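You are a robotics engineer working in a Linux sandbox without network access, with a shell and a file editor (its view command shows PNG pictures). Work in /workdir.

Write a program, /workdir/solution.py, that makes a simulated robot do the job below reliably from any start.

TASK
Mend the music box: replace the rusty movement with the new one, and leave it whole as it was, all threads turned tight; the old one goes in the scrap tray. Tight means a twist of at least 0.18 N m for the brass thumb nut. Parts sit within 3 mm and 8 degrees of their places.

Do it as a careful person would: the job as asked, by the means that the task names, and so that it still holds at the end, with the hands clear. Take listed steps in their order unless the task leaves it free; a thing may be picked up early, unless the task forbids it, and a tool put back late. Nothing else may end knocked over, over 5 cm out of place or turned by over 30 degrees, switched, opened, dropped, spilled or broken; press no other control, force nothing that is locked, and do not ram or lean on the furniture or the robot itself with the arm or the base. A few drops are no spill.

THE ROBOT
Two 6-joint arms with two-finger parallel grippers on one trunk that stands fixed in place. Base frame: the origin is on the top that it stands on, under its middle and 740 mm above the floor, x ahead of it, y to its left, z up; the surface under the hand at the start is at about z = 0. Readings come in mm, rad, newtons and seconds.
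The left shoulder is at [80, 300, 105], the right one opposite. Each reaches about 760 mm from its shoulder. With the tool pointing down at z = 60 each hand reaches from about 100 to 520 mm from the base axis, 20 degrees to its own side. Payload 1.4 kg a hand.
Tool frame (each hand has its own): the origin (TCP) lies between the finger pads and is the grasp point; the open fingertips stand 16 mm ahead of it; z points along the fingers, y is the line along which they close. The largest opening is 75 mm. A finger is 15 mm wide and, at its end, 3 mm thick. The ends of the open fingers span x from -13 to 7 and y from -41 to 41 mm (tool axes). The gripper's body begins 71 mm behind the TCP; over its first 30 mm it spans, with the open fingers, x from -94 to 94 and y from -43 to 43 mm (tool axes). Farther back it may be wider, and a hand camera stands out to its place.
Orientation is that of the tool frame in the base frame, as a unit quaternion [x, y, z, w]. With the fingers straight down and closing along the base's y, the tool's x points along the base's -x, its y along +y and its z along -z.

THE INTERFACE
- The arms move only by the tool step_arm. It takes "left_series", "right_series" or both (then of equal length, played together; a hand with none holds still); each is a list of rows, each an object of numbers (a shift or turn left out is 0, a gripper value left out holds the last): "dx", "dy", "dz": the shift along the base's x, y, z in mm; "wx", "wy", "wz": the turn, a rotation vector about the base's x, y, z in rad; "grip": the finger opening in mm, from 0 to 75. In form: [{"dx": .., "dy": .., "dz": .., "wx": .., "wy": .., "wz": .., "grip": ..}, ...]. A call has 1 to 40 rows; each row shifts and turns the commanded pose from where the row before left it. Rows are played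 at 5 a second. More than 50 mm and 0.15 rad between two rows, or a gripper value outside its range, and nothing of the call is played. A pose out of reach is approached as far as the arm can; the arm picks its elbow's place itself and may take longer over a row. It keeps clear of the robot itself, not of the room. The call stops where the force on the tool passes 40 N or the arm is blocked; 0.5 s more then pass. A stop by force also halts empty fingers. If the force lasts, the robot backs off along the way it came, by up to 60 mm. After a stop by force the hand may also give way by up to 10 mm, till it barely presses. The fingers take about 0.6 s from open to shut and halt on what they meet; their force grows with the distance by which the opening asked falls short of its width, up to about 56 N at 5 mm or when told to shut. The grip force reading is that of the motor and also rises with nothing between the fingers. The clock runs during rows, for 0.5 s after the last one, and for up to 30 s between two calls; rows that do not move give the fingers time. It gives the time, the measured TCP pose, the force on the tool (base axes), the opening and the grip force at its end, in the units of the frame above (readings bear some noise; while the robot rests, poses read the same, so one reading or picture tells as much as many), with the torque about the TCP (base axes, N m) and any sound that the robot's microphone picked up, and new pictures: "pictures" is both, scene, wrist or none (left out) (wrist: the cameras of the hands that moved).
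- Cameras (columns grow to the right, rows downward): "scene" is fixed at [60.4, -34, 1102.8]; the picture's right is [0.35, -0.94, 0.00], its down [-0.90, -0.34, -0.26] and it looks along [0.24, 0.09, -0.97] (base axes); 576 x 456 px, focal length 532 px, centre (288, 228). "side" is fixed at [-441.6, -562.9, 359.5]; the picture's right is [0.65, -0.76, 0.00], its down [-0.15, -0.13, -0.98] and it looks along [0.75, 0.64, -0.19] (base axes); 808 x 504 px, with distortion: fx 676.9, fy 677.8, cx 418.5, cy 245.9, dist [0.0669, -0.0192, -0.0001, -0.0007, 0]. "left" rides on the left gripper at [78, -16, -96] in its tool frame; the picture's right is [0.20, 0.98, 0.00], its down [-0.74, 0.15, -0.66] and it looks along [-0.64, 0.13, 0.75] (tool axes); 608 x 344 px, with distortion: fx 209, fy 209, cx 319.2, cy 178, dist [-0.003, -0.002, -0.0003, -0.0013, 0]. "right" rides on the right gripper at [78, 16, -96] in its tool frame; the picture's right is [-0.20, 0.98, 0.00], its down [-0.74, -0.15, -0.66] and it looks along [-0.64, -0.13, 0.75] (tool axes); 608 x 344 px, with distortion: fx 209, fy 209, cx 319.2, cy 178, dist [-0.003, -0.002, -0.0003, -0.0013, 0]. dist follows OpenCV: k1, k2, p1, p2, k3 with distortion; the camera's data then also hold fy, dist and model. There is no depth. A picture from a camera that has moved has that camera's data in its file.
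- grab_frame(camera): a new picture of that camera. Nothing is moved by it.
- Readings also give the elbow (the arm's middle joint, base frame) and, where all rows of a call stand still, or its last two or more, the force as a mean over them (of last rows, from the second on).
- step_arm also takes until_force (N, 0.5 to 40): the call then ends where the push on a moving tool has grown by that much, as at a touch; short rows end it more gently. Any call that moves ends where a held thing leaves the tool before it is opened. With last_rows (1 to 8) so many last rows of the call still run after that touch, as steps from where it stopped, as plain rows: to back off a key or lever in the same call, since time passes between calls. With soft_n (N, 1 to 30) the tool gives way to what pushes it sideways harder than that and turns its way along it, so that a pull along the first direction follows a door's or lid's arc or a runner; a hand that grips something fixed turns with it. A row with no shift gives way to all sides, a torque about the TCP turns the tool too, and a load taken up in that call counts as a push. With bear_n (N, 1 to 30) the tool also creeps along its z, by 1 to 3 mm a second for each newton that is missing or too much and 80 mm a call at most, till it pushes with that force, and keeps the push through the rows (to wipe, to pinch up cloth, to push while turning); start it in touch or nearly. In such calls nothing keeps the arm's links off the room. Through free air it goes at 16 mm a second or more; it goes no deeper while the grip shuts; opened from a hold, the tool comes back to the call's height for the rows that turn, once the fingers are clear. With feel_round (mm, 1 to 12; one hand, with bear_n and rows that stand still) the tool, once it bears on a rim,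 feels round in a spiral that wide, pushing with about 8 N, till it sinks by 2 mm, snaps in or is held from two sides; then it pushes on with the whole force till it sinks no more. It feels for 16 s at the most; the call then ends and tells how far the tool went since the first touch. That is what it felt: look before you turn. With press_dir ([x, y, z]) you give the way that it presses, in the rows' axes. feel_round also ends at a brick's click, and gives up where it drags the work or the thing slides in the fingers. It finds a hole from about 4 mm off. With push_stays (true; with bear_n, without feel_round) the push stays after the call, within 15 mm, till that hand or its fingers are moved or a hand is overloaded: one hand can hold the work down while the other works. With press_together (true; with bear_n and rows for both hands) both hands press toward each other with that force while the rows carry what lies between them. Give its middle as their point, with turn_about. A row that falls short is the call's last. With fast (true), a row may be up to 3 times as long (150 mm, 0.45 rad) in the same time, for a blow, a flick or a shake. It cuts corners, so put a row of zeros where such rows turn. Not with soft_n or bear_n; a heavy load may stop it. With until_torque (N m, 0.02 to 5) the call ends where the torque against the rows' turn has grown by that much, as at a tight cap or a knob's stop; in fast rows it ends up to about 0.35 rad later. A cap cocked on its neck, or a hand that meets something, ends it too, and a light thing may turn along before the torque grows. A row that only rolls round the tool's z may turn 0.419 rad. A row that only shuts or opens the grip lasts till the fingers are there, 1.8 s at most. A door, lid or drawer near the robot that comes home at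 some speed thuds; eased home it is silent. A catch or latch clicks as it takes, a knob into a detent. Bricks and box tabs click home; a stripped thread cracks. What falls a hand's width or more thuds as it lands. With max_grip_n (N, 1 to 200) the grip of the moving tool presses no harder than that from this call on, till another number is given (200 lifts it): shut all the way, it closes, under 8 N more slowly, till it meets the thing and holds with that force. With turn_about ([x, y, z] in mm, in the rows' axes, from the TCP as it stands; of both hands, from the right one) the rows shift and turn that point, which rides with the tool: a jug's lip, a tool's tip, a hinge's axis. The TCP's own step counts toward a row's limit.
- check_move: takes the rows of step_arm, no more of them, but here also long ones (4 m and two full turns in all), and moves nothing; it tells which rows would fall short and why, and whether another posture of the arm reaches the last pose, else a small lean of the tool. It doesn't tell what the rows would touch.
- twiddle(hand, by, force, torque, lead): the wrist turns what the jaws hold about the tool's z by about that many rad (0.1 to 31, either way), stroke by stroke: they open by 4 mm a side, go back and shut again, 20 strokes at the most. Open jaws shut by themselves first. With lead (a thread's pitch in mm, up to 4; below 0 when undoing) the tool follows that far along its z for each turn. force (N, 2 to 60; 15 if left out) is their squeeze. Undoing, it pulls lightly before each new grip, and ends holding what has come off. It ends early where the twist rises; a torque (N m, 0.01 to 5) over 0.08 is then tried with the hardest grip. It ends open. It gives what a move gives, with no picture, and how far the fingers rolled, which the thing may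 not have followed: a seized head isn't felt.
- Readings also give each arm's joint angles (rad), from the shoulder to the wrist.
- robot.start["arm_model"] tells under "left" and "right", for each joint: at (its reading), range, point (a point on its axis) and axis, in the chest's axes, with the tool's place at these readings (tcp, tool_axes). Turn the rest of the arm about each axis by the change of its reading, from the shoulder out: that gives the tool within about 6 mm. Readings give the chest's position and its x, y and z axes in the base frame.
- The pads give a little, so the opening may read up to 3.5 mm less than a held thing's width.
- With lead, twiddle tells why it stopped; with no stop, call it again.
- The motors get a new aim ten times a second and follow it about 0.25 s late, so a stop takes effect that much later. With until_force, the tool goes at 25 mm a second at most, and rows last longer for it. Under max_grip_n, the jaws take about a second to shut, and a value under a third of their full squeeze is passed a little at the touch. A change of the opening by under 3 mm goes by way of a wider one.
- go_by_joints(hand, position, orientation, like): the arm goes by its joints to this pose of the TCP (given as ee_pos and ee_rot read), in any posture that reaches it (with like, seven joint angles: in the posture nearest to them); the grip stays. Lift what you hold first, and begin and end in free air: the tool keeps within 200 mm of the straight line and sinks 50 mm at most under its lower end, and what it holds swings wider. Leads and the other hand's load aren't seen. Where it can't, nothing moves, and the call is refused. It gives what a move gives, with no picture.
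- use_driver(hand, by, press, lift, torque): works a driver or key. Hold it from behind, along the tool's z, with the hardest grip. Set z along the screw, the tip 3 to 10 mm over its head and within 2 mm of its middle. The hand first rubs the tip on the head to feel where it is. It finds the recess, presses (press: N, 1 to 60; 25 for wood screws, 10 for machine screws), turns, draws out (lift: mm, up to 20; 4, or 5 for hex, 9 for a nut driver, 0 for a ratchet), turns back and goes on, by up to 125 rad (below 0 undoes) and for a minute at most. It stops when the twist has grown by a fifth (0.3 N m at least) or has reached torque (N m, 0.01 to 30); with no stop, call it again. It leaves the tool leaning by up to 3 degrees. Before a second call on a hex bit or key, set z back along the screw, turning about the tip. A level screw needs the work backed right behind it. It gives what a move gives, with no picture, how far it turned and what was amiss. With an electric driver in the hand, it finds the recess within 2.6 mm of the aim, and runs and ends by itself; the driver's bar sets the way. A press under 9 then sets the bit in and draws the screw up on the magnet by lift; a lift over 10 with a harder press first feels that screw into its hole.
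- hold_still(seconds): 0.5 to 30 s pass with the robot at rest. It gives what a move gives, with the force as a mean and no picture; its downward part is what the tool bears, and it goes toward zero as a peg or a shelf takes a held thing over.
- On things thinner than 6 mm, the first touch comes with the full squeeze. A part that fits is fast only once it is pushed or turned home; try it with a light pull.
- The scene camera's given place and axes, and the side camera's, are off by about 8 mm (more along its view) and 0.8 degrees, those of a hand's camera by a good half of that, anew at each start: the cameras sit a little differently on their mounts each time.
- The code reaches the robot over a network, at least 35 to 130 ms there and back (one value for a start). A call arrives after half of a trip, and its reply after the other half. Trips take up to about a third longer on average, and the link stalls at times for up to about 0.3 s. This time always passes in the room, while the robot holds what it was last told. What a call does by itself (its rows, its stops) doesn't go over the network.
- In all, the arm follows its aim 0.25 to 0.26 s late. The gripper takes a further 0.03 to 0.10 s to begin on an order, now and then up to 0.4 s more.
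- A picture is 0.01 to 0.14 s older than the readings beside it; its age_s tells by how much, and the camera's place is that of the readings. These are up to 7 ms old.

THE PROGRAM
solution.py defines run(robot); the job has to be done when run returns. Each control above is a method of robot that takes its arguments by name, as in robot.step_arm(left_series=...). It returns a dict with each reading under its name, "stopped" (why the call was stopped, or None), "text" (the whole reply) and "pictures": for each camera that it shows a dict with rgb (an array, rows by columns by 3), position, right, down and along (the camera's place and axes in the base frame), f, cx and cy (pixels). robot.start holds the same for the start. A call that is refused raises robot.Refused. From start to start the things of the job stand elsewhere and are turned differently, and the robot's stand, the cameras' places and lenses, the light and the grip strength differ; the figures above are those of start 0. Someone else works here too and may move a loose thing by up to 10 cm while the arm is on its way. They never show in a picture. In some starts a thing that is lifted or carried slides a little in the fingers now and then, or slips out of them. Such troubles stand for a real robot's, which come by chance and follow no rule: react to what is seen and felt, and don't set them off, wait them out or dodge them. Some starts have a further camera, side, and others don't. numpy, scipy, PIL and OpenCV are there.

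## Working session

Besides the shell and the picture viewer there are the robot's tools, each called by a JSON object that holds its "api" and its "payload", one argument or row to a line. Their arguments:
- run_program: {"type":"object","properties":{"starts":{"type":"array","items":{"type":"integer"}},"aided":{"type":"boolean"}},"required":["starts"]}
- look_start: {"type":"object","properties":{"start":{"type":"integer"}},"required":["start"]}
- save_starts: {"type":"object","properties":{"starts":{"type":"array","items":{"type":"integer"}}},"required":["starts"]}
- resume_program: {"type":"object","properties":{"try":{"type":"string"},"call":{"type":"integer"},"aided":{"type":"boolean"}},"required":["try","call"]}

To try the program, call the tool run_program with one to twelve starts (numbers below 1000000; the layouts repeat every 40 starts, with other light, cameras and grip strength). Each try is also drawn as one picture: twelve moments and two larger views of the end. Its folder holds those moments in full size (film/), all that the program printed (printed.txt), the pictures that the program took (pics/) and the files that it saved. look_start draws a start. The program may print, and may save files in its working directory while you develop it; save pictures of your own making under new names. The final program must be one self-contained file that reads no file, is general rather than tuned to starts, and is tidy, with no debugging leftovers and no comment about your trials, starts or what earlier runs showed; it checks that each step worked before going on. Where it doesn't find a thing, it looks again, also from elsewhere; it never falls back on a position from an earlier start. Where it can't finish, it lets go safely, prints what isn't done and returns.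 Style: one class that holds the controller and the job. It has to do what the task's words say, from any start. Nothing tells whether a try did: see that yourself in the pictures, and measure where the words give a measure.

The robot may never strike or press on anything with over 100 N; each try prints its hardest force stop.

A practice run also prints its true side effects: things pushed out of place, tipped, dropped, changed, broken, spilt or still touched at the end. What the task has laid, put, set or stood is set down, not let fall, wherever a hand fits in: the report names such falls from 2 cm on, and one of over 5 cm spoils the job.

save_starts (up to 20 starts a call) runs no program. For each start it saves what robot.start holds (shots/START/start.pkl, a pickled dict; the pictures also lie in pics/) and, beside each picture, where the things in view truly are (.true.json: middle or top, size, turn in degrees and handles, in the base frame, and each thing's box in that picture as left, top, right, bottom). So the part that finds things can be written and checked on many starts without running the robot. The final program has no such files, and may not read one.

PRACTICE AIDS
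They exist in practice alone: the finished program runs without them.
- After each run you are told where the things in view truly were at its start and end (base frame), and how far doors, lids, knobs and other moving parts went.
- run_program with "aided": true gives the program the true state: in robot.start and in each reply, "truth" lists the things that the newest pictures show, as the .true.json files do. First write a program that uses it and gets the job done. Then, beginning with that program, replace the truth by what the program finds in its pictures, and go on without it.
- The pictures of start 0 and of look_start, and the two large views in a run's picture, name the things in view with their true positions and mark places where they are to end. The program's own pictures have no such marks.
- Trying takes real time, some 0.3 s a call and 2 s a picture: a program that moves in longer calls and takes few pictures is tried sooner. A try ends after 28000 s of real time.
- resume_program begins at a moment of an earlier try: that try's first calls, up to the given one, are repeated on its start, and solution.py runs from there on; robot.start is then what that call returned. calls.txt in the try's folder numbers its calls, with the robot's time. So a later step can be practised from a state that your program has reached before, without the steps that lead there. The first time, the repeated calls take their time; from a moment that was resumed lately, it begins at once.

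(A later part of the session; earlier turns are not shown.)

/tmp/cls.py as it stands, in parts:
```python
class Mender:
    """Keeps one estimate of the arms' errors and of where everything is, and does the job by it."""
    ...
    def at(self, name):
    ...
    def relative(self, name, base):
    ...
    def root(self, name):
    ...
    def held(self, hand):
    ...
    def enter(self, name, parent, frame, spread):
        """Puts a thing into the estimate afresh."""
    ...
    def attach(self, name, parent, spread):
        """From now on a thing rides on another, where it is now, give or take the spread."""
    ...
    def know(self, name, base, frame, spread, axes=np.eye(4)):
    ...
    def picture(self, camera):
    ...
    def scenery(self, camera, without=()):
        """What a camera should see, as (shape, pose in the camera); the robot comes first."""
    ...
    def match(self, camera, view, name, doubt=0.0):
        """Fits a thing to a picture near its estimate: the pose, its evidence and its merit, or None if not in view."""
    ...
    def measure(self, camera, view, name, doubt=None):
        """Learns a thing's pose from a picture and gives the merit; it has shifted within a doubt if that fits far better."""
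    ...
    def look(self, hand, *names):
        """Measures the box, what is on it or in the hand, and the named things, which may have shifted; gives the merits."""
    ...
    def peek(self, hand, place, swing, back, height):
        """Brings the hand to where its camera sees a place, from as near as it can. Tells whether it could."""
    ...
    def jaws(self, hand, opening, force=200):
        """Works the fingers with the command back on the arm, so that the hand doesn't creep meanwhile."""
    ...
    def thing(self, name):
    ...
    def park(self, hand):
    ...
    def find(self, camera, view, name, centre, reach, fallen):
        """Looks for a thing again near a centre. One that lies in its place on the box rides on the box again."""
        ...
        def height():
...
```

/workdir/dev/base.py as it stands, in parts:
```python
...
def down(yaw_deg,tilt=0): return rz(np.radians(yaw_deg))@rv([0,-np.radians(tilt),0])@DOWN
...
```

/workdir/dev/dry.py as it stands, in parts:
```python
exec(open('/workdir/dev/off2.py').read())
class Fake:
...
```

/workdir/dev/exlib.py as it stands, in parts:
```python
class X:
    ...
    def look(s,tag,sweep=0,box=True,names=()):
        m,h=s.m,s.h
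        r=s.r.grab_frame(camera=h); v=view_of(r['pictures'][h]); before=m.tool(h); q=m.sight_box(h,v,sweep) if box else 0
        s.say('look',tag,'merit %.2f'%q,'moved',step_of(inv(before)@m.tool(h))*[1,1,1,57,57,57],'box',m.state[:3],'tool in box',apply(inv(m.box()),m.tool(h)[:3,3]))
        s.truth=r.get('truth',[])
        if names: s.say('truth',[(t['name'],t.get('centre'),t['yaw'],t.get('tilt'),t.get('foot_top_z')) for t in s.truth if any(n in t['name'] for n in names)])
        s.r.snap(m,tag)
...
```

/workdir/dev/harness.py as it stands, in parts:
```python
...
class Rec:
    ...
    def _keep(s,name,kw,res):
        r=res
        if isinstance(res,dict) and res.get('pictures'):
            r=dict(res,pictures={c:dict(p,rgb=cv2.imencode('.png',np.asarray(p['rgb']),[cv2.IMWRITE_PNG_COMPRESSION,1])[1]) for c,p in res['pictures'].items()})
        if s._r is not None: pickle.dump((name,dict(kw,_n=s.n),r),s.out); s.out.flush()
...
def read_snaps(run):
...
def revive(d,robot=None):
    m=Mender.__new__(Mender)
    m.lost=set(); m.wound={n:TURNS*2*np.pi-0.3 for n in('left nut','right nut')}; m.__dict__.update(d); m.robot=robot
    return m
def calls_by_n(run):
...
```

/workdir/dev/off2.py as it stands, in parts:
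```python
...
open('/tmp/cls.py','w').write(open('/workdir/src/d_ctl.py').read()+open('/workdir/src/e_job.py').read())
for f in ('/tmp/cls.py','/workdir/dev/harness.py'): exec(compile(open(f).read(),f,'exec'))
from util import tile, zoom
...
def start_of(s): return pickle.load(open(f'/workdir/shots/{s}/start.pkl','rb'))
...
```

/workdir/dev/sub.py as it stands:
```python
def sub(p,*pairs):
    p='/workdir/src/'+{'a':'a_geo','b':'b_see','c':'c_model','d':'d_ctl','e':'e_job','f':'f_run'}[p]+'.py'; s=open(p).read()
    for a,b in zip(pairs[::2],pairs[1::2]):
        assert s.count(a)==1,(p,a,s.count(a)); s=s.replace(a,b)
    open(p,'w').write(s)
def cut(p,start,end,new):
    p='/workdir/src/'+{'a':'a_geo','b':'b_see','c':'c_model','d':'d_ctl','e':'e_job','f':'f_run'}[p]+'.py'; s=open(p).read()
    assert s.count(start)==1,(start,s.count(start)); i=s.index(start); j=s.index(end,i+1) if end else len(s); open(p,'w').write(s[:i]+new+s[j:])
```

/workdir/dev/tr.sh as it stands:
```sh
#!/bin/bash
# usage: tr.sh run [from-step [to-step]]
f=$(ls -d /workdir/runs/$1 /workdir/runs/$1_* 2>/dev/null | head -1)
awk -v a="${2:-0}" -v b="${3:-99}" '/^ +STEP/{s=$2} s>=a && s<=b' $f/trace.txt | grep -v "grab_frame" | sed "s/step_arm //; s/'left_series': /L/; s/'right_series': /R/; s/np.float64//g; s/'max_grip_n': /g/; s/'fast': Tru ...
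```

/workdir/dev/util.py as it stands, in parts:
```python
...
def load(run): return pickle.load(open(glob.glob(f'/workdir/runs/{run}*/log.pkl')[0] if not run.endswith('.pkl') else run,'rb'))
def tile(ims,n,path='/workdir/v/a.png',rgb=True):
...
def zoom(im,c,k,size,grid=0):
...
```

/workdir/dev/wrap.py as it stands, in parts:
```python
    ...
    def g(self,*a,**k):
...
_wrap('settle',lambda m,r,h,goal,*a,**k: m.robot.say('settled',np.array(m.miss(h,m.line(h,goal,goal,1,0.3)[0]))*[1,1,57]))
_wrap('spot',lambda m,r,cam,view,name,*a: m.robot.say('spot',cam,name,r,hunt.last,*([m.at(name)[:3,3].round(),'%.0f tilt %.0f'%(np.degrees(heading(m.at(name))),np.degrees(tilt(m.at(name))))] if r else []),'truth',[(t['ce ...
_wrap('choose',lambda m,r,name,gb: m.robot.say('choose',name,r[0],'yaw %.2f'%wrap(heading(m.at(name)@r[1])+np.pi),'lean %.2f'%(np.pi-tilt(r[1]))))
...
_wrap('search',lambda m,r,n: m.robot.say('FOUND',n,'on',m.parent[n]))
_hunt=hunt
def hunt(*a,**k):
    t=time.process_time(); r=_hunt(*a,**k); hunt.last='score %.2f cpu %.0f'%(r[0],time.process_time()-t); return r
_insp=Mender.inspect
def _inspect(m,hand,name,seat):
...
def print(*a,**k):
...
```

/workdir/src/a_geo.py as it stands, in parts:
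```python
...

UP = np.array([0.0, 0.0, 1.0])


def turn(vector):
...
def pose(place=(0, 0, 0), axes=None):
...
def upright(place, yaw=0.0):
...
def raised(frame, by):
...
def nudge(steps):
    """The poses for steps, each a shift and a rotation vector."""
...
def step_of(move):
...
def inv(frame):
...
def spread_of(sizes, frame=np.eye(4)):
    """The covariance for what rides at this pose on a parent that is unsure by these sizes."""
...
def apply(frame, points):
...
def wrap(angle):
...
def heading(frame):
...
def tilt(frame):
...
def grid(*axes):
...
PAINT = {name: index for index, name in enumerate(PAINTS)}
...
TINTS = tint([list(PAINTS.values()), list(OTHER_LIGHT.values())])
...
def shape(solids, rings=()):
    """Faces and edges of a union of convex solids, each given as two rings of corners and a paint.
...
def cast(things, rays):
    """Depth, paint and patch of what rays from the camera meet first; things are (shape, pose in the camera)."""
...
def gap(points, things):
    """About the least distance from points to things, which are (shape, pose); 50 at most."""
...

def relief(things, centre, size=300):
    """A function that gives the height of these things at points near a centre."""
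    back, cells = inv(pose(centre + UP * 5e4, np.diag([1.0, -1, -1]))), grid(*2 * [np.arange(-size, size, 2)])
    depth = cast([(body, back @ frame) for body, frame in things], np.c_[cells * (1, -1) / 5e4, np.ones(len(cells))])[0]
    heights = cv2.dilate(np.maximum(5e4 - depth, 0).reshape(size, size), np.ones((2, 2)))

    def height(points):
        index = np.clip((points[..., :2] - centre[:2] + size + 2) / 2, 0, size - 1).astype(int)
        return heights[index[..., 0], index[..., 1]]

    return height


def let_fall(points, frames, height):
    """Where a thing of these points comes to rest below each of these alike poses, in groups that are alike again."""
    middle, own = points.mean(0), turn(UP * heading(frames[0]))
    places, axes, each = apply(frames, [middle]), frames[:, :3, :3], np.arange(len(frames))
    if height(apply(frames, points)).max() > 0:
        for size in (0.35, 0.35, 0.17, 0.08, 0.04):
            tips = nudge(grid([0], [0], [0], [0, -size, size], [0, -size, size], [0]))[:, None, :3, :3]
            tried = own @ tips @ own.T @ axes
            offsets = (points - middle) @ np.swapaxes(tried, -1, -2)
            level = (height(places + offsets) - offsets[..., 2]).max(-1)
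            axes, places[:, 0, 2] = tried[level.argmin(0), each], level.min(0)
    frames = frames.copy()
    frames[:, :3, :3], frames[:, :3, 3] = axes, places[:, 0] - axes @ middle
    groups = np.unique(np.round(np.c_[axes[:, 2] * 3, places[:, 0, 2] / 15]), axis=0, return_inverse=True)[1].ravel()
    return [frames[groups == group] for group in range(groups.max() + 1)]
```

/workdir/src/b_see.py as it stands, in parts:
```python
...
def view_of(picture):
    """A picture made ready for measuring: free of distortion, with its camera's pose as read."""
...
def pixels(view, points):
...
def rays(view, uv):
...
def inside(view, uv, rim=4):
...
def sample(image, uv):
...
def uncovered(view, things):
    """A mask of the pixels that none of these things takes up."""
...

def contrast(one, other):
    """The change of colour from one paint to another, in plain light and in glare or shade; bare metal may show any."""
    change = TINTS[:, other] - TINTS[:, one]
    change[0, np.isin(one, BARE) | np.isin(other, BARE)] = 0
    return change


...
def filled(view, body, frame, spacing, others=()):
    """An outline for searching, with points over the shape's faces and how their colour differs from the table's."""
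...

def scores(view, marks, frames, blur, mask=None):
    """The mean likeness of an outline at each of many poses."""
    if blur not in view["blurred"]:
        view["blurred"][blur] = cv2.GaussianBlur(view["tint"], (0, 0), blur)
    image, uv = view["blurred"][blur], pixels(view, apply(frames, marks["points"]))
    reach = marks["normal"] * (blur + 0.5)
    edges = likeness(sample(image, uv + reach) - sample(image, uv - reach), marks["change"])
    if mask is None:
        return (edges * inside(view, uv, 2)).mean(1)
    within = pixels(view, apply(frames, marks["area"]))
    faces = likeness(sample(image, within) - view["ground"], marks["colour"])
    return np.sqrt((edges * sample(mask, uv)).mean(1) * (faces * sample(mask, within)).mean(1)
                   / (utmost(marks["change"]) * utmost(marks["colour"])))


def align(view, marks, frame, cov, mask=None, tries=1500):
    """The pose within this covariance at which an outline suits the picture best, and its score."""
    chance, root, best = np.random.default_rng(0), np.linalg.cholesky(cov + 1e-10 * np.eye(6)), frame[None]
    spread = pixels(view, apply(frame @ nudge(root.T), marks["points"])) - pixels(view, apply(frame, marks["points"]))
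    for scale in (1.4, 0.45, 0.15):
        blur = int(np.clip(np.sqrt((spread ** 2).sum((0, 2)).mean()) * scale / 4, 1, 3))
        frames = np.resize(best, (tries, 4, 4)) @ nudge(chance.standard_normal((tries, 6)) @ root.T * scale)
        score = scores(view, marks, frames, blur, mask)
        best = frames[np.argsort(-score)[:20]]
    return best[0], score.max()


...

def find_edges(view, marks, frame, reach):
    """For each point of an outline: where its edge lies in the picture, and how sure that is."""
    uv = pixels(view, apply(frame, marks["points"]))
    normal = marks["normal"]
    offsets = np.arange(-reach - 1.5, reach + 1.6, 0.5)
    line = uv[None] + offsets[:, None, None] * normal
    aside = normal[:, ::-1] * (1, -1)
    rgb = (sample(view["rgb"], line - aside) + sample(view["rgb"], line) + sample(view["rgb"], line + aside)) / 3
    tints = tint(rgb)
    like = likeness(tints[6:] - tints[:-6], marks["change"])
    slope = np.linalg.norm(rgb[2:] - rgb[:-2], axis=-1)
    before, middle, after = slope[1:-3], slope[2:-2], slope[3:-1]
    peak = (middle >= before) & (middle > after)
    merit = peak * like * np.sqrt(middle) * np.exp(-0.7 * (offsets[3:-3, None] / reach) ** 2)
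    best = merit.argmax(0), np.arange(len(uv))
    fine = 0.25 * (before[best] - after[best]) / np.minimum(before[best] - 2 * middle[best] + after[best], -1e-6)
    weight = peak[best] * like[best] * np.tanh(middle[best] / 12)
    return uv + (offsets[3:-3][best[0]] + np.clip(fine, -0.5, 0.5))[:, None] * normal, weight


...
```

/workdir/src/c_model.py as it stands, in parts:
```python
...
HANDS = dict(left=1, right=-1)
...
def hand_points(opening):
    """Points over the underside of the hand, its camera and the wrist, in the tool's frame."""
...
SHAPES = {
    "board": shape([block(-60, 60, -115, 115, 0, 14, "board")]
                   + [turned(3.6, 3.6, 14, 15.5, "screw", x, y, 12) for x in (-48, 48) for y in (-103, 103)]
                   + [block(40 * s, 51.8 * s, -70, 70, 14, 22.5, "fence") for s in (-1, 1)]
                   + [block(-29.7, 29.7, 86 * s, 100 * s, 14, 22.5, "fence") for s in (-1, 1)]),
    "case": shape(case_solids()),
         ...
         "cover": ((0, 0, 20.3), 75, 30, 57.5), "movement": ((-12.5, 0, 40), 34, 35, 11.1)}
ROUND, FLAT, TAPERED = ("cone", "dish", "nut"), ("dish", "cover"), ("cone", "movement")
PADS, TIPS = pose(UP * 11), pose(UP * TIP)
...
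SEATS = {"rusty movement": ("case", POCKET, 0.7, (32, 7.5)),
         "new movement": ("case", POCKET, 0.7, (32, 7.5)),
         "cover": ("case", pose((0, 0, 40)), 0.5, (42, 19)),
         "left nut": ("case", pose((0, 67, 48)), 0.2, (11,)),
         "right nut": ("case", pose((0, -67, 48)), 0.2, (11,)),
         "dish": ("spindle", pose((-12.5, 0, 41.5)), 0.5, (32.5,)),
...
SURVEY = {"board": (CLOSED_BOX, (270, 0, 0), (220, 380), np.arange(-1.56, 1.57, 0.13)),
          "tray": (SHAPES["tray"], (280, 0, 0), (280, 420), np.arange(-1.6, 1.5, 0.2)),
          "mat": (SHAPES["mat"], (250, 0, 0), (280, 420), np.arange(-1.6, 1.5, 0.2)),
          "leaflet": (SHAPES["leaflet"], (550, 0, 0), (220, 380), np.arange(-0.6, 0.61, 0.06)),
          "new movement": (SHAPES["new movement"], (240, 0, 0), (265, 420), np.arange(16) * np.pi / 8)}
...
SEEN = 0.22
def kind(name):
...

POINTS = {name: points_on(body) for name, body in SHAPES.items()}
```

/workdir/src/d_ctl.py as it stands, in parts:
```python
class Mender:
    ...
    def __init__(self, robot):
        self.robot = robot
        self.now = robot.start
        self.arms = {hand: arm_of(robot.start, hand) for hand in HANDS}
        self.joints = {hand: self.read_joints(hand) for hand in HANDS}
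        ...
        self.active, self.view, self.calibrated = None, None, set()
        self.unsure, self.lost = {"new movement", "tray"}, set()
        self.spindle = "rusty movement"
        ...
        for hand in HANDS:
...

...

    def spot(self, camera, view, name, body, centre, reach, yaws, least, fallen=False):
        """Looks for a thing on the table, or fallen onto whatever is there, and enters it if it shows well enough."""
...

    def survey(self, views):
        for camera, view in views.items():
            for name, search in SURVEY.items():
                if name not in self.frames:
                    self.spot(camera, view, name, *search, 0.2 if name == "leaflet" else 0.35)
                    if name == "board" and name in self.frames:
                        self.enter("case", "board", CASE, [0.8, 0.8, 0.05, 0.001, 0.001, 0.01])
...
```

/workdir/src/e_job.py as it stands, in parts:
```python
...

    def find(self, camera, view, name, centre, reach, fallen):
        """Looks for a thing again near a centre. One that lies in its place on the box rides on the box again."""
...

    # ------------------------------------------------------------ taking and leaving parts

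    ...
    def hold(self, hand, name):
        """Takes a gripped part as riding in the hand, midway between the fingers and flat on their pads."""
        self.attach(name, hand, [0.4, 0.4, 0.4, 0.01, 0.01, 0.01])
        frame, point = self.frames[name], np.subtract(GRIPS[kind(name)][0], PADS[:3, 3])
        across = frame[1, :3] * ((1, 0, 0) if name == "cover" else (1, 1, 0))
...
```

```bash
cd /workdir; export OMP_NUM_THREADS=1 OPENBLAS_NUM_THREADS=1; cat > /tmp/p.py <<'E'
exec(open('/workdir/dev/sub.py').read())
sub('a','''    if height(apply(frames, points)).max() > 0:
        for size in (0.35, 0.35, 0.17, 0.08, 0.04):
            tips = nudge(grid([0], [0], [0], [0, -size, size], [0, -size, size], [0]))[:, None, :3, :3]
''','''    if height(apply(frames, points)).max() > 0:
        for sizes in np.outer([0.35, 0.35, 0.17, 0.08, 0.04], [0, -1, 1]) if tilt(frames[0]) < TOPPLED else [[0]]:
            tips = nudge(grid([0], [0], [0], sizes, sizes, [0]))[:, None, :3, :3]
''','''UP = np.array([0.0, 0.0, 1.0])
''','''UP = np.array([0.0, 0.0, 1.0])
TOPPLED = 0.9
''','''def relief(things''','''def grounded(points, frame):
    """This pose, lowered or raised until a thing of these points touches the table."""
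    return raised(frame, -apply(frame, points)[:, 2].min())


def relief(things''')
sub('b','''def contrast(one, other):''','''def unexpected(view, things):
    """For each pixel, from 0 to 1: how far its colour is from that of the things that should show there."""
    high, wide = view["rgb"].shape[:2]
    paints = cast(things, rays(view, grid(np.arange(0.5, wide, 2), np.arange(0.5, high, 2))))[1].reshape(wide // 2, -1).T
    paints, odd = cv2.resize(paints, (wide, high), interpolation=cv2.INTER_NEAREST), np.ones((high, wide), np.float32)
    for paint in set(np.unique(paints)) - {PAINT["table"]}:
        shown = view["tint"][paints == paint] - view["ground"]
        like = np.argsort(np.linalg.norm(shown - TINTS[0, paint] + TINTS[0, PAINT["table"]], axis=1))[:len(shown) // 2 + 1]
        apart = np.linalg.norm((view["tint"] - view["ground"] - np.median(shown[like], axis=0)) * (0.5, 1, 1), axis=-1)
        near = cv2.dilate((paints == paint).astype(np.uint8), np.ones((5, 5))) > 0
        odd[near] = np.minimum(odd, np.clip(apart / 0.25, 0, 1) ** 2)[near]
    return cv2.dilate(cv2.blur(odd, (3, 3)), np.ones((3, 3)))


def contrast(one, other):''')
cut('b','def hunt(','def find_edges','''def ready(view, camera, things, open_to_view, bearers, centre):
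    """A view for a search near a centre among things, which are (shape, pose in the camera). Of these, only those open
    to view are searched over; the bearers among them count as far as their colour is unexpected."""
    around = pixels(view, apply(inv(camera), centre + grid(*2 * [np.arange(-300, 301, 20)], [0])))[None]
    view = dict(view, camera=camera, others=things, pixel=max(np.linalg.norm(camera[:3, 3] - centre), 150) / view["focal"][0],
                ground=np.median(sample(view["tint"], around)[sample(uncovered(view, things), around) > 0.5], axis=0))
    return dict(view, mask=uncovered(view, open_to_view) * (0.2 + 0.8 * unexpected(view, bearers) if bearers else 1))


def grain(view, body):
    """The blur, the step on the table and the spacing of outline points for a search for this shape."""
    size = np.linalg.norm((body["high"] - body["low"])[:2]) / view["pixel"]
    blur = int(np.clip(size / 20, 1, 4))
    return blur, (0.5 + blur) * view["pixel"], max(size / 14, 2)


def hunt(view, body, stands, centre, reach, fall=None):
    """The likeliest poses of a thing near a centre, roughly. It is on the table in one of these stands, or as fall lets it down."""
    back, found, (blur, step, spacing) = inv(view["camera"]), [], grain(view, body)
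    counts = np.ceil(np.array(reach) / (30 * view["pixel"]))
    shifts = nudge(grid(*[np.arange(-half, half, step) for half in reach / counts], *4 * [[0]]))
    for x, y in grid(*[np.arange(1 - n, n, 2) / n for n in counts]) * reach:
        place = pose(centre + np.array([x, y, 0]))
        if inside(view, pixels(view, (back @ place)[:3, 3]), -30):
            for stand in stands:
                for frames in fall(place @ shifts @ stand) if fall else [place @ shifts @ stand]:
                    typical = frames[np.linalg.norm(frames - frames.mean(0), axis=(1, 2)).argmin()]
                    marks = filled(view, body, back @ typical, spacing, view["others"][2:] if fall else ())
                    if min(len(marks["points"]), len(marks["area"])) > 7:
                        score = scores(view, marks, back @ frames, blur)
                        found.append((score.max(), frames[score.argmax()]))
    return [frame for _, frame in sorted(found, key=lambda entry: -entry[0])[:24]]


def polish(view, body, frame, spin, free):
    """The score of a rough pose at its best, and that pose. It may spin by so much, and rise and tip if it is free."""
    seen, (_, step, spacing) = inv(view["camera"]) @ frame, grain(view, body)
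    marks, tip = filled(view, body, seen, spacing / 2, view["others"]), 4 / np.linalg.norm((body["high"] - body["low"])[:2])
    if min(len(marks["points"]), len(marks["area"])) < 8:
        return 0.0, frame
    cov = spread_of([step, step, 2 * free, tip * free, tip * free, spin], pose(axes=frame[:3, :3]))
    seen, score = align(view, marks, seen, cov, 200 + 400 * free)
    return score, view["camera"] @ seen


''')
sub('b','def scores(view, marks, frames, blur, mask=None):\n    """The mean likeness of an outline at each of many poses."""','def scores(view, marks, frames, blur):\n    """The mean likeness of an outline, and of the faces within if it is filled, at each of many poses."""',
'    if mask is None:\n','    if "area" not in marks:\n',
'''sample(mask, uv)).mean(1) * (faces * sample(mask, within))''','''sample(view["mask"], uv)).mean(1) * (faces * sample(view["mask"], within))''',
'def align(view, marks, frame, cov, mask=None, tries=1500):','def align(view, marks, frame, cov, tries=1500):',
'score = scores(view, marks, frames, blur, mask)\n        best','score = scores(view, marks, frames, blur)\n        best',
'''def ready(view, camera, things, open_to_view, bearers, centre):
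    """A view for a search near a centre among things, which are (shape, pose in the camera). Of these, only those open
    to view are searched over; the bearers among them count as far as their colour is unexpected."""''',
'''def ready(view, camera, centre, things, barred, bearers):
    """A view for a search near a centre among things, which are (shape, pose in the camera). The barred ones are left
    out of it, and the bearers, on which the thing may lie, count as far as their colour is unexpected."""''',
'uncovered(view, open_to_view)','uncovered(view, barred)')
sub('c','''ROUND, FLAT, TAPERED''','''LYING = {"cone": [(1.77, 0)], "nut": [(np.pi / 2, 0), (np.pi, 0)], "movement": [(1.7, n * np.pi / 2) for n in range(4)]}
ROUND, FLAT, TAPERED''','''POINTS = {name''','''def stands(name, yaw, toppled):
    """The ways in which a thing may rest on the table, the first of them upright at this yaw."""
    around = yaw + np.arange(16) * np.pi / 8
    yaws = [yaw] if kind(name) in ROUND else around if kind(name) == "movement" else yaw + np.arange(-1.5, 1.6, 0.12)
    return [upright((0, 0, 0), each) for each in yaws] + [
        grounded(POINTS[name], pose(axes=Rotation.from_euler("ZYZ", (each, tip, spin)).as_matrix()))
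        for tip, spin in LYING.get(kind(name), []) * toppled for each in (around if tip < 3 else [yaw])]


POINTS = {name''')
cut('d','    def spot(self','    def survey','''    def shot(self, camera, view, name, centre):
        """A view made ready for a search for this thing; one that has gone astray may lie on the box or in the tray."""
        bearers = [other for other in SHAPES if other in self.frames and name in self.astray and kind(other) != kind(name)
                   and (self.root(other) == "board" or other in ("tray", "mat"))]
        return ready(view, self.at(camera + " camera"), np.multiply(centre, (1.0, 1, 0)), self.scenery(camera, [name]),
                     self.scenery(camera, [name, "mat", *bearers]), self.scenery(camera, set(SHAPES) - set(bearers))[2:])

    def spot(self, camera, shots, name, body, stands, centre, reach, least, seeds=()):
        """Looks for a thing in shots of one camera, and enters it if it shows well enough, in two of them if there are more."""
        centre, under = np.multiply(centre, (1.0, 1, 0)), [self.thing(other) for other in SHAPES if other in self.frames and other != name]
        fall = functools.partial(let_fall, POINTS[name], height=relief(under, centre)) if name in SEATS and reach[0] < 200 else None
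        best, spin = (least, None), 0.12 * (len(stands) > 1)
        for shot in shots:
            guesses = [(0.9 if tilt(frame) > 0.3 else 1, frame) for frame in hunt(shot, body, stands, centre, reach, fall)]
            for favour, frame in guesses + [(1.15, seed) for seed in seeds]:
                free = frame[2, 3] > 1
                score, frame = polish(shot, body, frame, spin, free)
                if len(shots) > 1 and favour * (score + 1) / 2 > best[0]:
                    score = (score + max(polish(other, body, frame, spin, free)[0] for other in shots if other is not shot)) / 2
                best = max(best, (favour * score, frame), key=lambda entry: entry[0])
        frame = best[1]
        if frame is None:
            return False
        rough = name in SEATS and (tilt(frame) > 0.3 or gap(apply(frame, POINTS[name]), under) < 8)
        near, level = 3 if camera in HANDS else 5, pose(axes=frame[:3, :3])
        self.enter(name, None, frame, spread_of([300, 300, *([3, 0.07, 0.07] if rough else [0.1, 0.002, 0.002]), 1], level))
        self.know(name, camera + " camera", inv(self.at(camera + " camera")) @ frame,
                  [near, near, np.inf, np.inf, np.inf, 0.06], level)
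        return True

''')
sub('d','''            for name, search in SURVEY.items():
                if name not in self.frames:
                    self.spot(camera, view, name, *search, 0.2 if name == "leaflet" else 0.35)
''','''            for name, (body, centre, reach, yaws) in SURVEY.items():
                if name not in self.frames:
                    self.spot(camera, [self.shot(camera, view, name, centre)], name, body,
                              [upright((0, 0, 0), yaw) for yaw in yaws], centre, reach, 0.2 if name == "leaflet" else 0.35)
''','''self.unsure, self.lost = {"new movement", "tray"}, set()''','''self.unsure, self.lost, self.astray = {"new movement", "tray"}, set(), {}''')
cut('e','    def find(self','    # ------------------------------------------------------------ taking','''    def find(self, camera, shots, name, centre, reach):
        """Looks for a thing again near a centre. One that lies in its place on the box rides on the box again."""
        parent, seat = self.seat(name) if name in SEATS else (name, None)
        placed, seeds = self.root(parent) == "board", [self.at(name)] * (name not in self.lost)
        if placed and name in self.astray and np.linalg.norm((self.at(parent) @ seat - pose(centre))[:2, 3]) < reach[0]:
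            seeds += [self.at(parent) @ raised(seat, by) for by in np.arange(0, SEATS[name][3][-1] + 1, 5)]
        if not self.spot(camera, shots, name, SHAPES[name], stands(name, heading(self.at(name)), name in self.astray), centre,
                         reach, 0.4 if camera in HANDS else 0.35, seeds):
            return False
        self.unsure.add(name)
        if placed:
            off = step_of(inv(seat) @ self.relative(name, parent)[0])
            if np.hypot(*off[:2]) < 4 and off[2] < SEATS[name][3][0] and np.hypot(*off[3:5]) < 0.25:
                self.attach(name, parent, [0] * 6)
        return True

    def confirm(self, hand, name):
        """Checks with the hand's camera that a loose thing is where it is taken to be, and finds it anew if not."""
        before = self.at(name)
        if name in self.unsure or name == "cover":
            self.look(hand)
        elif self.look(hand, name)[name] > SEEN + 0.1:
            return True
        if (self.find(hand, [self.shot(hand, self.view, name, before[:3, 3])], name, before[:3, 3], (130, 130))
                and self.measure(hand, self.view, name) > SEEN):
            self.unsure.discard(name)
            return np.abs(step_of(inv(before) @ self.at(name)) / [10, 10, 10, 0.2, 0.2, 0.25]).max() < 1
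        self.enter(name, None, before, [5, 5, 3, 0.07, 0.07, 0.07])
        self.search(name)
        return False

    def search(self, name):
        """Looks for a thing that has gone astray: from several sides of where it last was, then with the fixed cameras."""
        hand, shots = self.active, []
        last = self.astray.setdefault(name, self.at(name)[:3, 3])
        self.lost.add(name)
        self.attach(name, None, [0] * 6)
        if not self.held(hand):
            self.jaws(hand, 75)
        for swing in (1.2, 0, -1.2):
            if self.peek(hand, last, swing, 40, 150):
                self.look(hand)
                shots.append(self.shot(hand, self.view, name, last))
        if not self.find(hand, shots, name, last, (110, 110)):
            self.park(hand)
            views = {camera: self.picture(camera) for camera in ("scene", "side") if camera + " camera" in self.frames}
            if not any(self.find(camera, [self.shot(camera, view, name, centre)], name, centre, reach)
                       for centre, reach in ((last, (170, 170)), ((260, 0, 0), (280, 520))) for camera, view in views.items()):
                raise RuntimeError("the %s can't be found" % name)
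            self.astray[name] = self.at(name)[:3, 3]
        self.lost.discard(name)

''')
sub('e','''        self.attach(name, hand, [0.4, 0.4, 0.4, 0.01, 0.01, 0.01])
''','''        self.astray.pop(name, None)
        self.attach(name, hand, [0.4, 0.4, 0.4, 0.01, 0.01, 0.01])
''')
E
python3 /tmp/p.py; python3 - <<'E'
s=open('/workdir/dev/wrap.py').read()
s=s.replace('''_hunt=hunt
def hunt(*a,**k):
    t=time.process_time(); r=_hunt(*a,**k); hunt.last='score %.2f cpu %.0f'%(r[0],time.process_time()-t); return r
''','''_polish=polish
def polish(view,*a):
    r=_polish(view,*a); polish.log.append(r); return r
polish.log=[]
def _best():
    L=polish.log; polish.log=[]
    return 'top '+' '.join('%.2f/%.0f'%(s,np.degrees(tilt(f))) for s,f in sorted(L,key=lambda e:-e[0])[:3])+' cpu %.0f'%time.process_time()
''').replace('hunt.last','_best()')
open('/workdir/dev/wrap.py','w').write(s)
s=open('/workdir/dev/harness.py').read()
s=s.replace('m.lost=set();','m.lost=set(); m.astray={};')
open('/workdir/dev/harness.py','w').write(s)
E
cat > dev/fo.py <<'E'
exec(open('/workdir/dev/off2.py').read())
_polish=polish
LOG=[]
def polish(view,*a):
    r=_polish(view,*a); LOG.append((id(view),)+r); return r
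def offline(run,ns,name,astray=True,reach=110,centre=None,C=None,S=None):
    C=C or calls_by_n(run); S=S or read_snaps(run); shots=[]; LOG.clear(); t=time.process_time()
    for n in ns:
        d=[s for s in S if s[0]<=n][-1][2]; m=revive(pickle.loads(pickle.dumps(d))); cam=C[n][1]['camera']; v=view_of(C[n][2]['pictures'][cam])
        if centre is None: centre=m.at(name)[:3,3]
        m.astray={}
        if astray: m.astray[name]=centre; m.lost.add(name); m.attach(name,None,[0]*6)
        shots.append(m.shot(cam,v,name,centre))
    r=m.find(cam,shots,name,centre,(reach,reach))
    seen=[]
    for i,s,f in sorted(LOG,key=lambda e:-e[1]):
        if all(np.linalg.norm(f[:3,3]-g[:3,3])>12 or abs(tilt(f)-tilt(g))>0.5 for _,g in seen): seen.append((s,f))
    print(run,ns,name,r,m.parent[name],m.at(name)[:3,3].round(),'yaw %.0f tilt %.0f'%(np.degrees(heading(m.at(name))),np.degrees(tilt(m.at(name)))),'merit %.2f'%(m.match(cam,v,name) or [0]*4)[3],'cpu %.0f'%(time.process_time()-t))
    print('     ',*['%.2f %s %.0f;'%(s,f[:3,3].round().astype(int),np.degrees(tilt(f))) for s,f in seen[:4]])
    return m,shots
E
cat > /tmp/s.py <<'E'
exec(open('/workdir/dev/fo.py').read())
m,sh=offline('024_start46',[460,462,464],'dish')
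ims=[np.dstack([s['mask']]*3)*s['rgb'] for s in sh]
m,sh=offline('024_start46',[466],'dish',centre=np.array([280,320,0.]),reach=170)
ims+=[np.dstack([s['mask']]*3)*s['rgb'] for s in sh]
m,sh=offline('024_start47',[252],'cover',astray=False,reach=130)
m,sh=offline('024_start47',[322],'cover',centre=np.array([328,100,0.]))
ims+=[np.dstack([s['mask']]*3)*s['rgb'] for s in sh]
m,sh=offline('020_start3',[171],'right nut')
ims+=[np.dstack([s['mask']]*3)*s['rgb'] for s in sh]
tile([i.astype(np.uint8) for i in ims],2)
E
grep -a -B1 -A3 "^171 \|^322 " runs/020_start3/trace.txt runs/024_start47/trace.txt | grep -a "spot" | cut -c1-220; python3 /tmp/s.py
```

```text
runs/020_start3/trace.txt-    spot left right nut True score 0.80 cpu 2 [345.   9.  71.] 8 tilt 35 truth [([331.0, 324.0, 7.0], 92.0, 0), ([339.0, 14.0, 74.0], 20.0, 0)]
runs/024_start47/trace.txt-    spot left cover True score 0.72 cpu 17 [334. 140.  39.] -8 tilt 35 truth [([343.0, 137.0, 50.0], -100.0, 36)]
024_start46 [460, 462, 464] dish True None [279. 320.   0.] yaw -63 tilt 0 merit 0.54 cpu 7
      0.65 [279 320   0] 0; 0.47 [343 206  60] 44; 0.45 [272 337   0] 0; 0.44 [340 233  14] 17;
024_start46 [466] dish True None [341. 232.  35.] yaw -32 tilt 69 merit 0.00 cpu 2
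      0.48 [341 232  35] 69; 0.48 [338 224  55] 70; 0.48 [378 168  57] 68; 0.48 [383 177  43] 68;
024_start47 [252] cover True None [256. 270.   0.] yaw 0 tilt 0 merit 0.04 cpu 20
      0.42 [256 268   0] 0; 0.38 [306 303   0] 0; 0.34 [257 287   0] 0; 0.30 [257 306   0] 0;
024_start47 [322] cover True None [335. 141.  37.] yaw -8 tilt 34 merit 0.74 cpu 16
      0.63 [335 141  37] 34; 0.57 [331 138  48] 41; 0.49 [332 128  39] 24; 0.46 [368 112  39] 58;
020_start3 [171] right nut True None [344.  10.  70.] yaw 0 tilt 24 merit 0.55 cpu 7
      0.73 [344  10  70] 24; 0.71 [366  -5  31] 94; 0.71 [356 -21  29] 76; 0.71 [337  19  69] 71;
```

View /workdir/v/a.png

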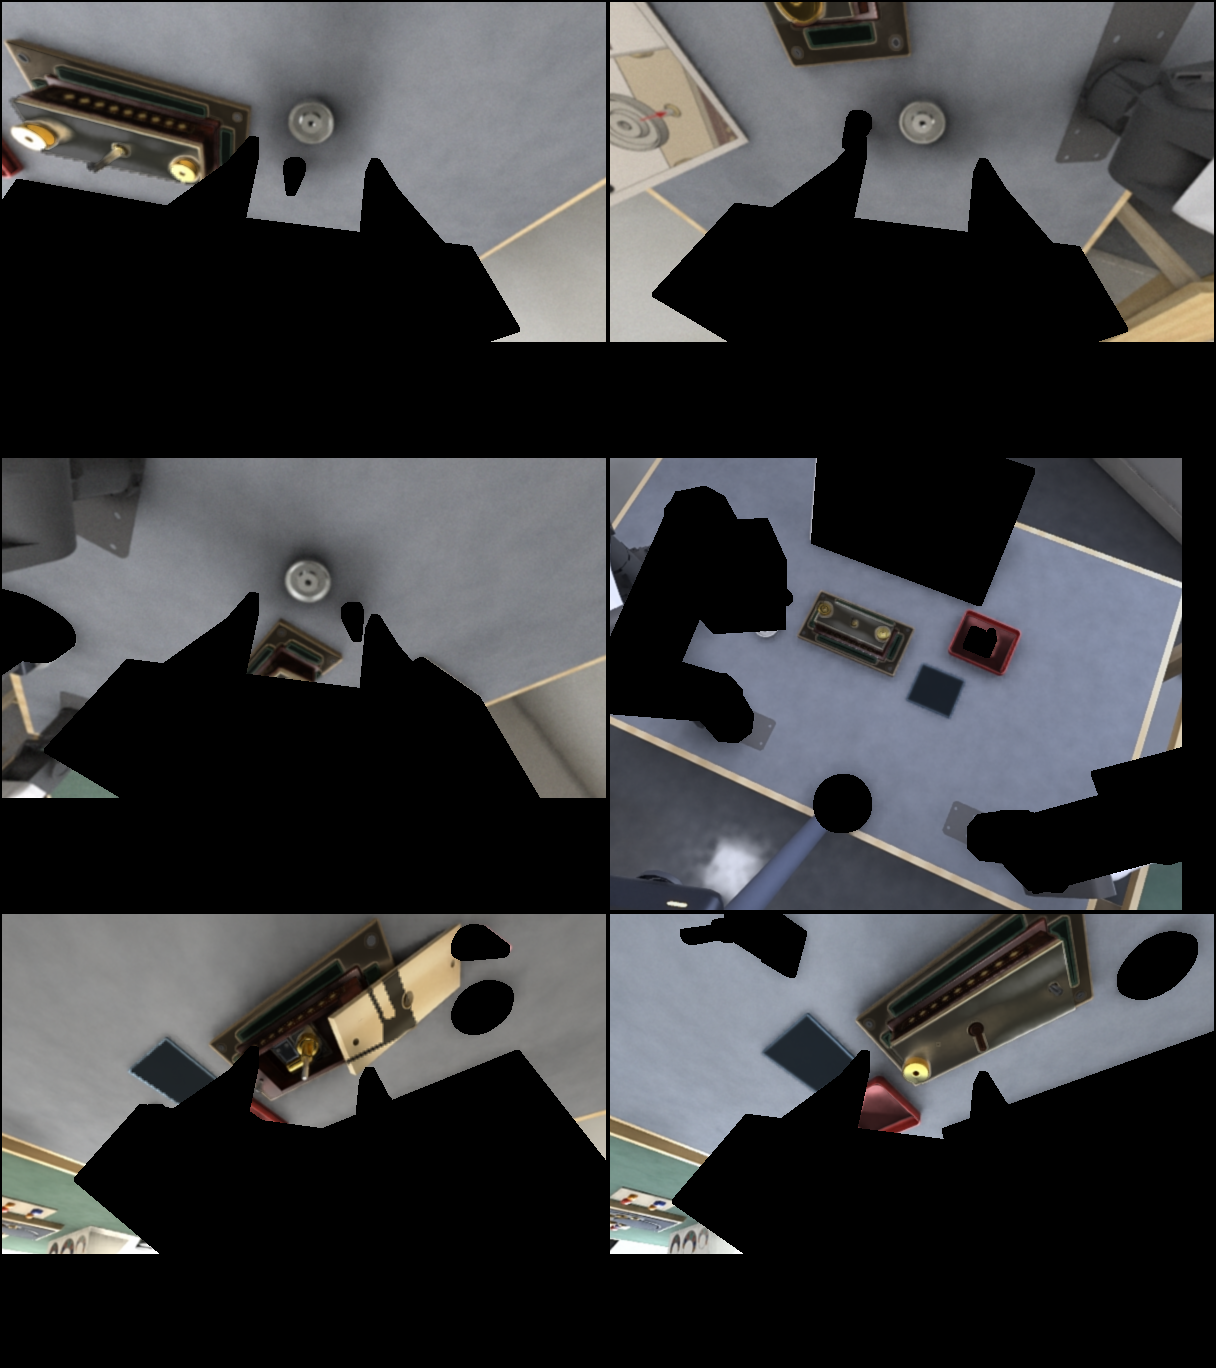

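```bash
cd /workdir; export OMP_NUM_THREADS=1 OPENBLAS_NUM_THREADS=1; cat > /tmp/s.py <<'E'
exec(open('/workdir/dev/off2.py').read())
ims=[]
for s in range(0,12):
    st=start_of(s)
    if 'side' not in st['pictures']: continue
    class R: start=st
    m=Mender(R); v=view_of(st['pictures']['side']); T=inv(v['frame'])@m.at('right')
    c=pixels(v,apply(T,(-30,0,-60)))
    k=4; raw=zoom(np.clip(v['rgb'],0,255).astype(np.uint8),c,k,(600,700)); im=raw.copy()
    for u in pixels(v,apply(T,hand_points(75))): cv2.circle(im,tuple(((u-c)*k+(300,350)).round().astype(int)),2,(0,255,0),-1)
    print(s,v['frame'][:3,3]); ims+=[raw,im]
    if len(ims)==4: break
tile(ims,2)
E
python3 /tmp/s.py
```

```text
0 [-441.6 -562.9  359.5]
1 [-165.2 1084.6  409.5]
```

View /workdir/v/a.png

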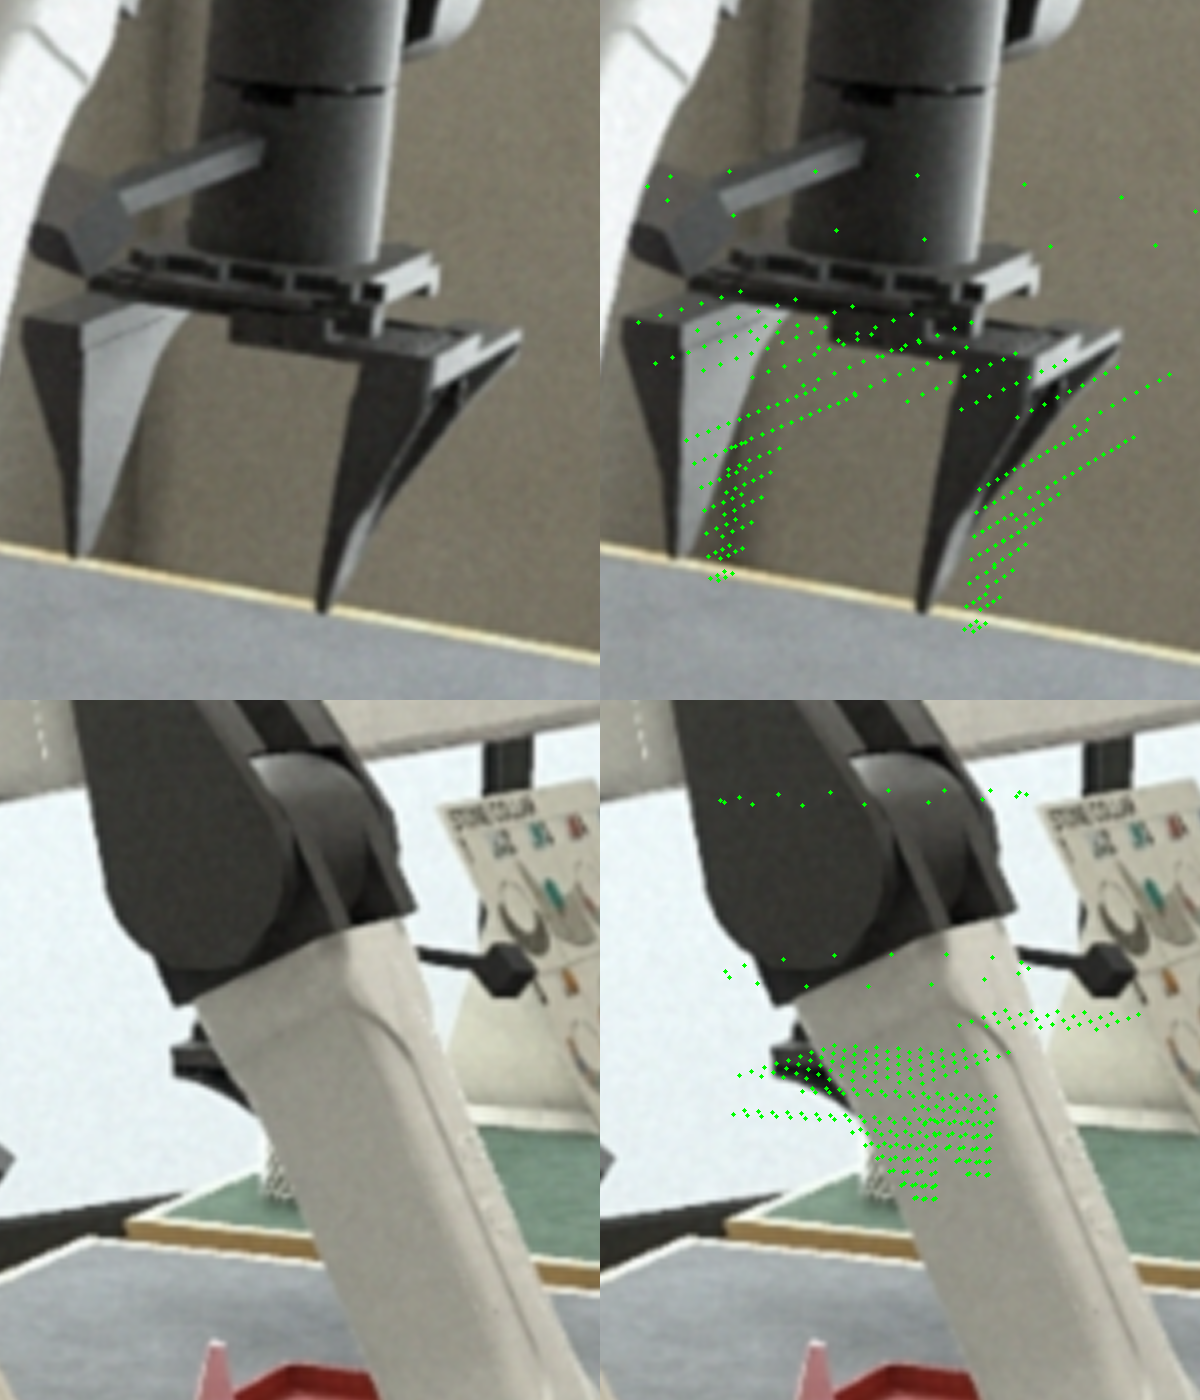

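```bash
cd /workdir; for f in runs/0*/solution.py; do echo "$(echo $f | cut -d/ -f2 | cut -c1-3) $(grep -a -c 'else -110' $f)"; done | uniq | tr '\n' ';'; grep -a -l "110" dev/ex*.py dev/*.py | sort -u | tr '\n' ' '; for r in 010 012 013 014 015; do f=$(ls runs/$r*/solution.py | head -1); echo == $f; grep -a -A9 "^def hand_points" $f | cut -c1-170; done 2>/dev/null | awk '!s[$0]++'
```

```text
003 0;004 0;005 1;006 1;007 1;008 1;009 1;010 1;011 1;012 1;013 1;014 1;015 1;016 1;017 1;018 1;019 1;020 1;021 1;022 1;023 1;024 1;dev/ex6.py dev/ex8.py dev/fo.py dev/geo.py dev/model.py dev/vis.py == runs/010_start38/solution.py
def hand_points(opening):
    """Points over the underside of the hand, its camera and the wrist, in the tool's frame."""
    depths, _, backs, _, outers = np.array(FINGER)[::-1].T
    points = []
    for z in np.linspace(depths[-1], -28, 7):
        back = np.interp(z, depths, backs) if z > -27 else -110
        for x in np.linspace(6, back, int((6 - back) / 9) + 2):
            points += [(x, side * (opening / 2 + y), z) for side in (-1, 1) for y in (0, np.interp(z, depths, outers))]
    wide = max(opening / 2 + 25, 45)
    points += [(x, y, -52) for x in np.linspace(-100, 10, 9) for y in np.linspace(-wide, wide, 9)]
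== runs/012_start38/solution.py
== runs/013_start38/solution.py
== runs/014_start1/solution.py
    for z in np.linspace(TIP, -28, 7):
    points += [(-44 + 85 * np.cos(a), 85 * np.sin(a), z) for a in np.arange(0, 6.2, 0.4) for z in (-105, -200, -270)]
== runs/015_start38/solution.py
```

```bash
cd /workdir; W=330 dev/tr.sh 024_start54 7 7 | head -14; grep -a check_move runs/024_start*/trace.txt | cut -c1-330 | awk 'NR%6==0' | head -12; python3 - <<'E'
import pickle
for s in (0,1,2):
    st=pickle.load(open(f'/workdir/shots/{s}/start.pkl','rb')); print(st['arm_model']['right']['point'][0],st['arm_model']['right']['range'],st['chest position'])
E
```

```text
    STEP 7 fit the new movement call 215 t 436.2 real 668 cpu 39
    choose new movement left yaw 0.27 lean 0.00
216 {R18} t 441.2 [173.1, -454.7, 151.5] F [1.8, -1.1, 1.7] T [0.01, -0.05, -0.04] g 25.3 0.2 
    choose new movement left yaw 0.27 lean 0.00
217 {L38} t 450.2 [88.0, -190.1, 126.5] F [-0.1, -0.9, 0.8] T [0.02, 0.04, -0.01] g 34.2 0.1 
    look board 0.26 case 0.33 | tool [-145.  -255.   116.6]
    spot left new movement True score 0.72 cpu 3 [ 128. -184.   11.] -12 tilt 1 truth [([119.0, -180.0, 42.0], -16.0, 0)]
    choose new movement left yaw -1.00 lean 0.25
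    choose new movement left yaw -1.00 lean 0.25
219 {L21} t 458.2 [88.6, -185.8, 170.9] F [0.2, 0.2, -0.4] T [0.02, 0.03, 0.0] g 34.2 0.0  left hand out of reach, approached as far as the arm can: row 12 (row 12: the arm would meet the other arm; short by 1.0 mm and 0.052 rad)
    PRINT Trying again: a move ended early: out of reach
    choose new movement left yaw -1.00 lean 0.25
    choose new movement left yaw -1.00 lean 0.25
220 {L12} t 460.9 [88.5, -185.8, 170.9] F [0.9, -0.4, 1.0] T [0.04, 0.06, 0.03] g 34.2 0.0  left hand out of reach, approached as far as the arm can: row 1 (row 1: the arm would meet the other arm; short by 11.0 mm and 0.017 rad)
runs/024_start44/trace.txt:378 check_move {'left_series': 7} every row is in reach
runs/024_start51/trace.txt:302 check_move {'left_series': 5} every row is in reach
[60.0, -300.0, -40.9] [[-2.58309, 3.01942], [-1.53589, 2.05949], [0.0, 0.0], [0.03491, 3.05433], [-1.53589, 1.53589], [0.03491, 3.10669], [-2.05949, 2.05949]] [-0.0, 0.0, 104.9]
[60.0, -300.0, -40.9] [[-2.58309, 3.01942], [-1.53589, 2.05949], [0.0, 0.0], [0.03491, 3.05433], [-1.53589, 1.53589], [0.03491, 3.10669], [-2.05949, 2.05949]] [0.0, -0.1, 104.8]
[60.0, -300.0, -40.9] [[-2.58309, 3.01942], [-1.53589, 2.05949], [0.0, 0.0], [0.03491, 3.05433], [-1.53589, 1.53589], [0.03491, 3.10669], [-2.05949, 2.05949]] [0.0, 0.1, 104.8]
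```

{"api": "save_starts", "payload": {
  "starts": [76,77,78,79,80,81,82,83,84,85,86,87,88,89,90,91,92,93,94,54]
}}

```text
shots/76: start.pkl, pics/000_scene.true.json, pics/000_right.true.json, pics/000_left.true.json, pics/000_side.true.json
shots/77: start.pkl, pics/000_scene.true.json, pics/000_right.true.json, pics/000_left.true.json, pics/000_side.true.json
shots/78: start.pkl, pics/000_scene.true.json, pics/000_right.true.json, pics/000_left.true.json, pics/000_side.true.json
shots/79: start.pkl, pics/000_scene.true.json, pics/000_right.true.json, pics/000_left.true.json, pics/000_side.true.json
shots/80: start.pkl, pics/000_scene.true.json, pics/000_right.true.json, pics/000_left.true.json, pics/000_side.true.json
shots/81: start.pkl, pics/000_scene.true.json, pics/000_right.true.json, pics/000_left.true.json, pics/000_side.true.json
shots/82: start.pkl, pics/000_scene.true.json, pics/000_right.true.json, pics/000_left.true.json, pics/000_side.true.json
shots/83: start.pkl, pics/000_scene.true.json, pics/000_right.true.json, pics/000_left.true.json, pics/000_side.true.json
shots/84: start.pkl, pics/000_scene.true.json, pics/000_right.true.json, pics/000_left.true.json, pics/000_side.true.json
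shots/85: start.pkl, pics/000_scene.true.json, pics/000_right.true.json, pics/000_left.true.json, pics/000_side.true.json
shots/86: start.pkl, pics/000_scene.true.json, pics/000_right.true.json, pics/000_left.true.json, pics/000_side.true.json
shots/87: start.pkl, pics/000_scene.true.json, pics/000_right.true.json, pics/000_left.true.json, pics/000_side.true.json
shots/88: start.pkl, pics/000_scene.true.json, pics/000_right.true.json, pics/000_left.true.json, pics/000_side.true.json
shots/89: start.pkl, pics/000_scene.true.json, pics/000_right.true.json, pics/000_left.true.json, pics/000_side.true.json
shots/90: start.pkl, pics/000_scene.true.json, pics/000_right.true.json, pics/000_left.true.json, pics/000_side.true.json
shots/91: start.pkl, pics/000_scene.true.json, pics/000_right.true.json, pics/000_left.true.json, pics/000_side.true.json
shots/92: start.pkl, pics/000_scene.true.json, pics/000_right.true.json, pics/000_left.true.json, pics/000_side.true.json
shots/93: start.pkl, pics/000_scene.true.json, pics/000_right.true.json, pics/000_left.true.json, pics/000_side.true.json
shots/94: start.pkl, pics/000_scene.true.json, pics/000_right.true.json, pics/000_left.true.json, pics/000_side.true.json
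shots/54: start.pkl, pics/000_scene.true.json, pics/000_right.true.json, pics/000_left.true.json, pics/000_side.true.json
```

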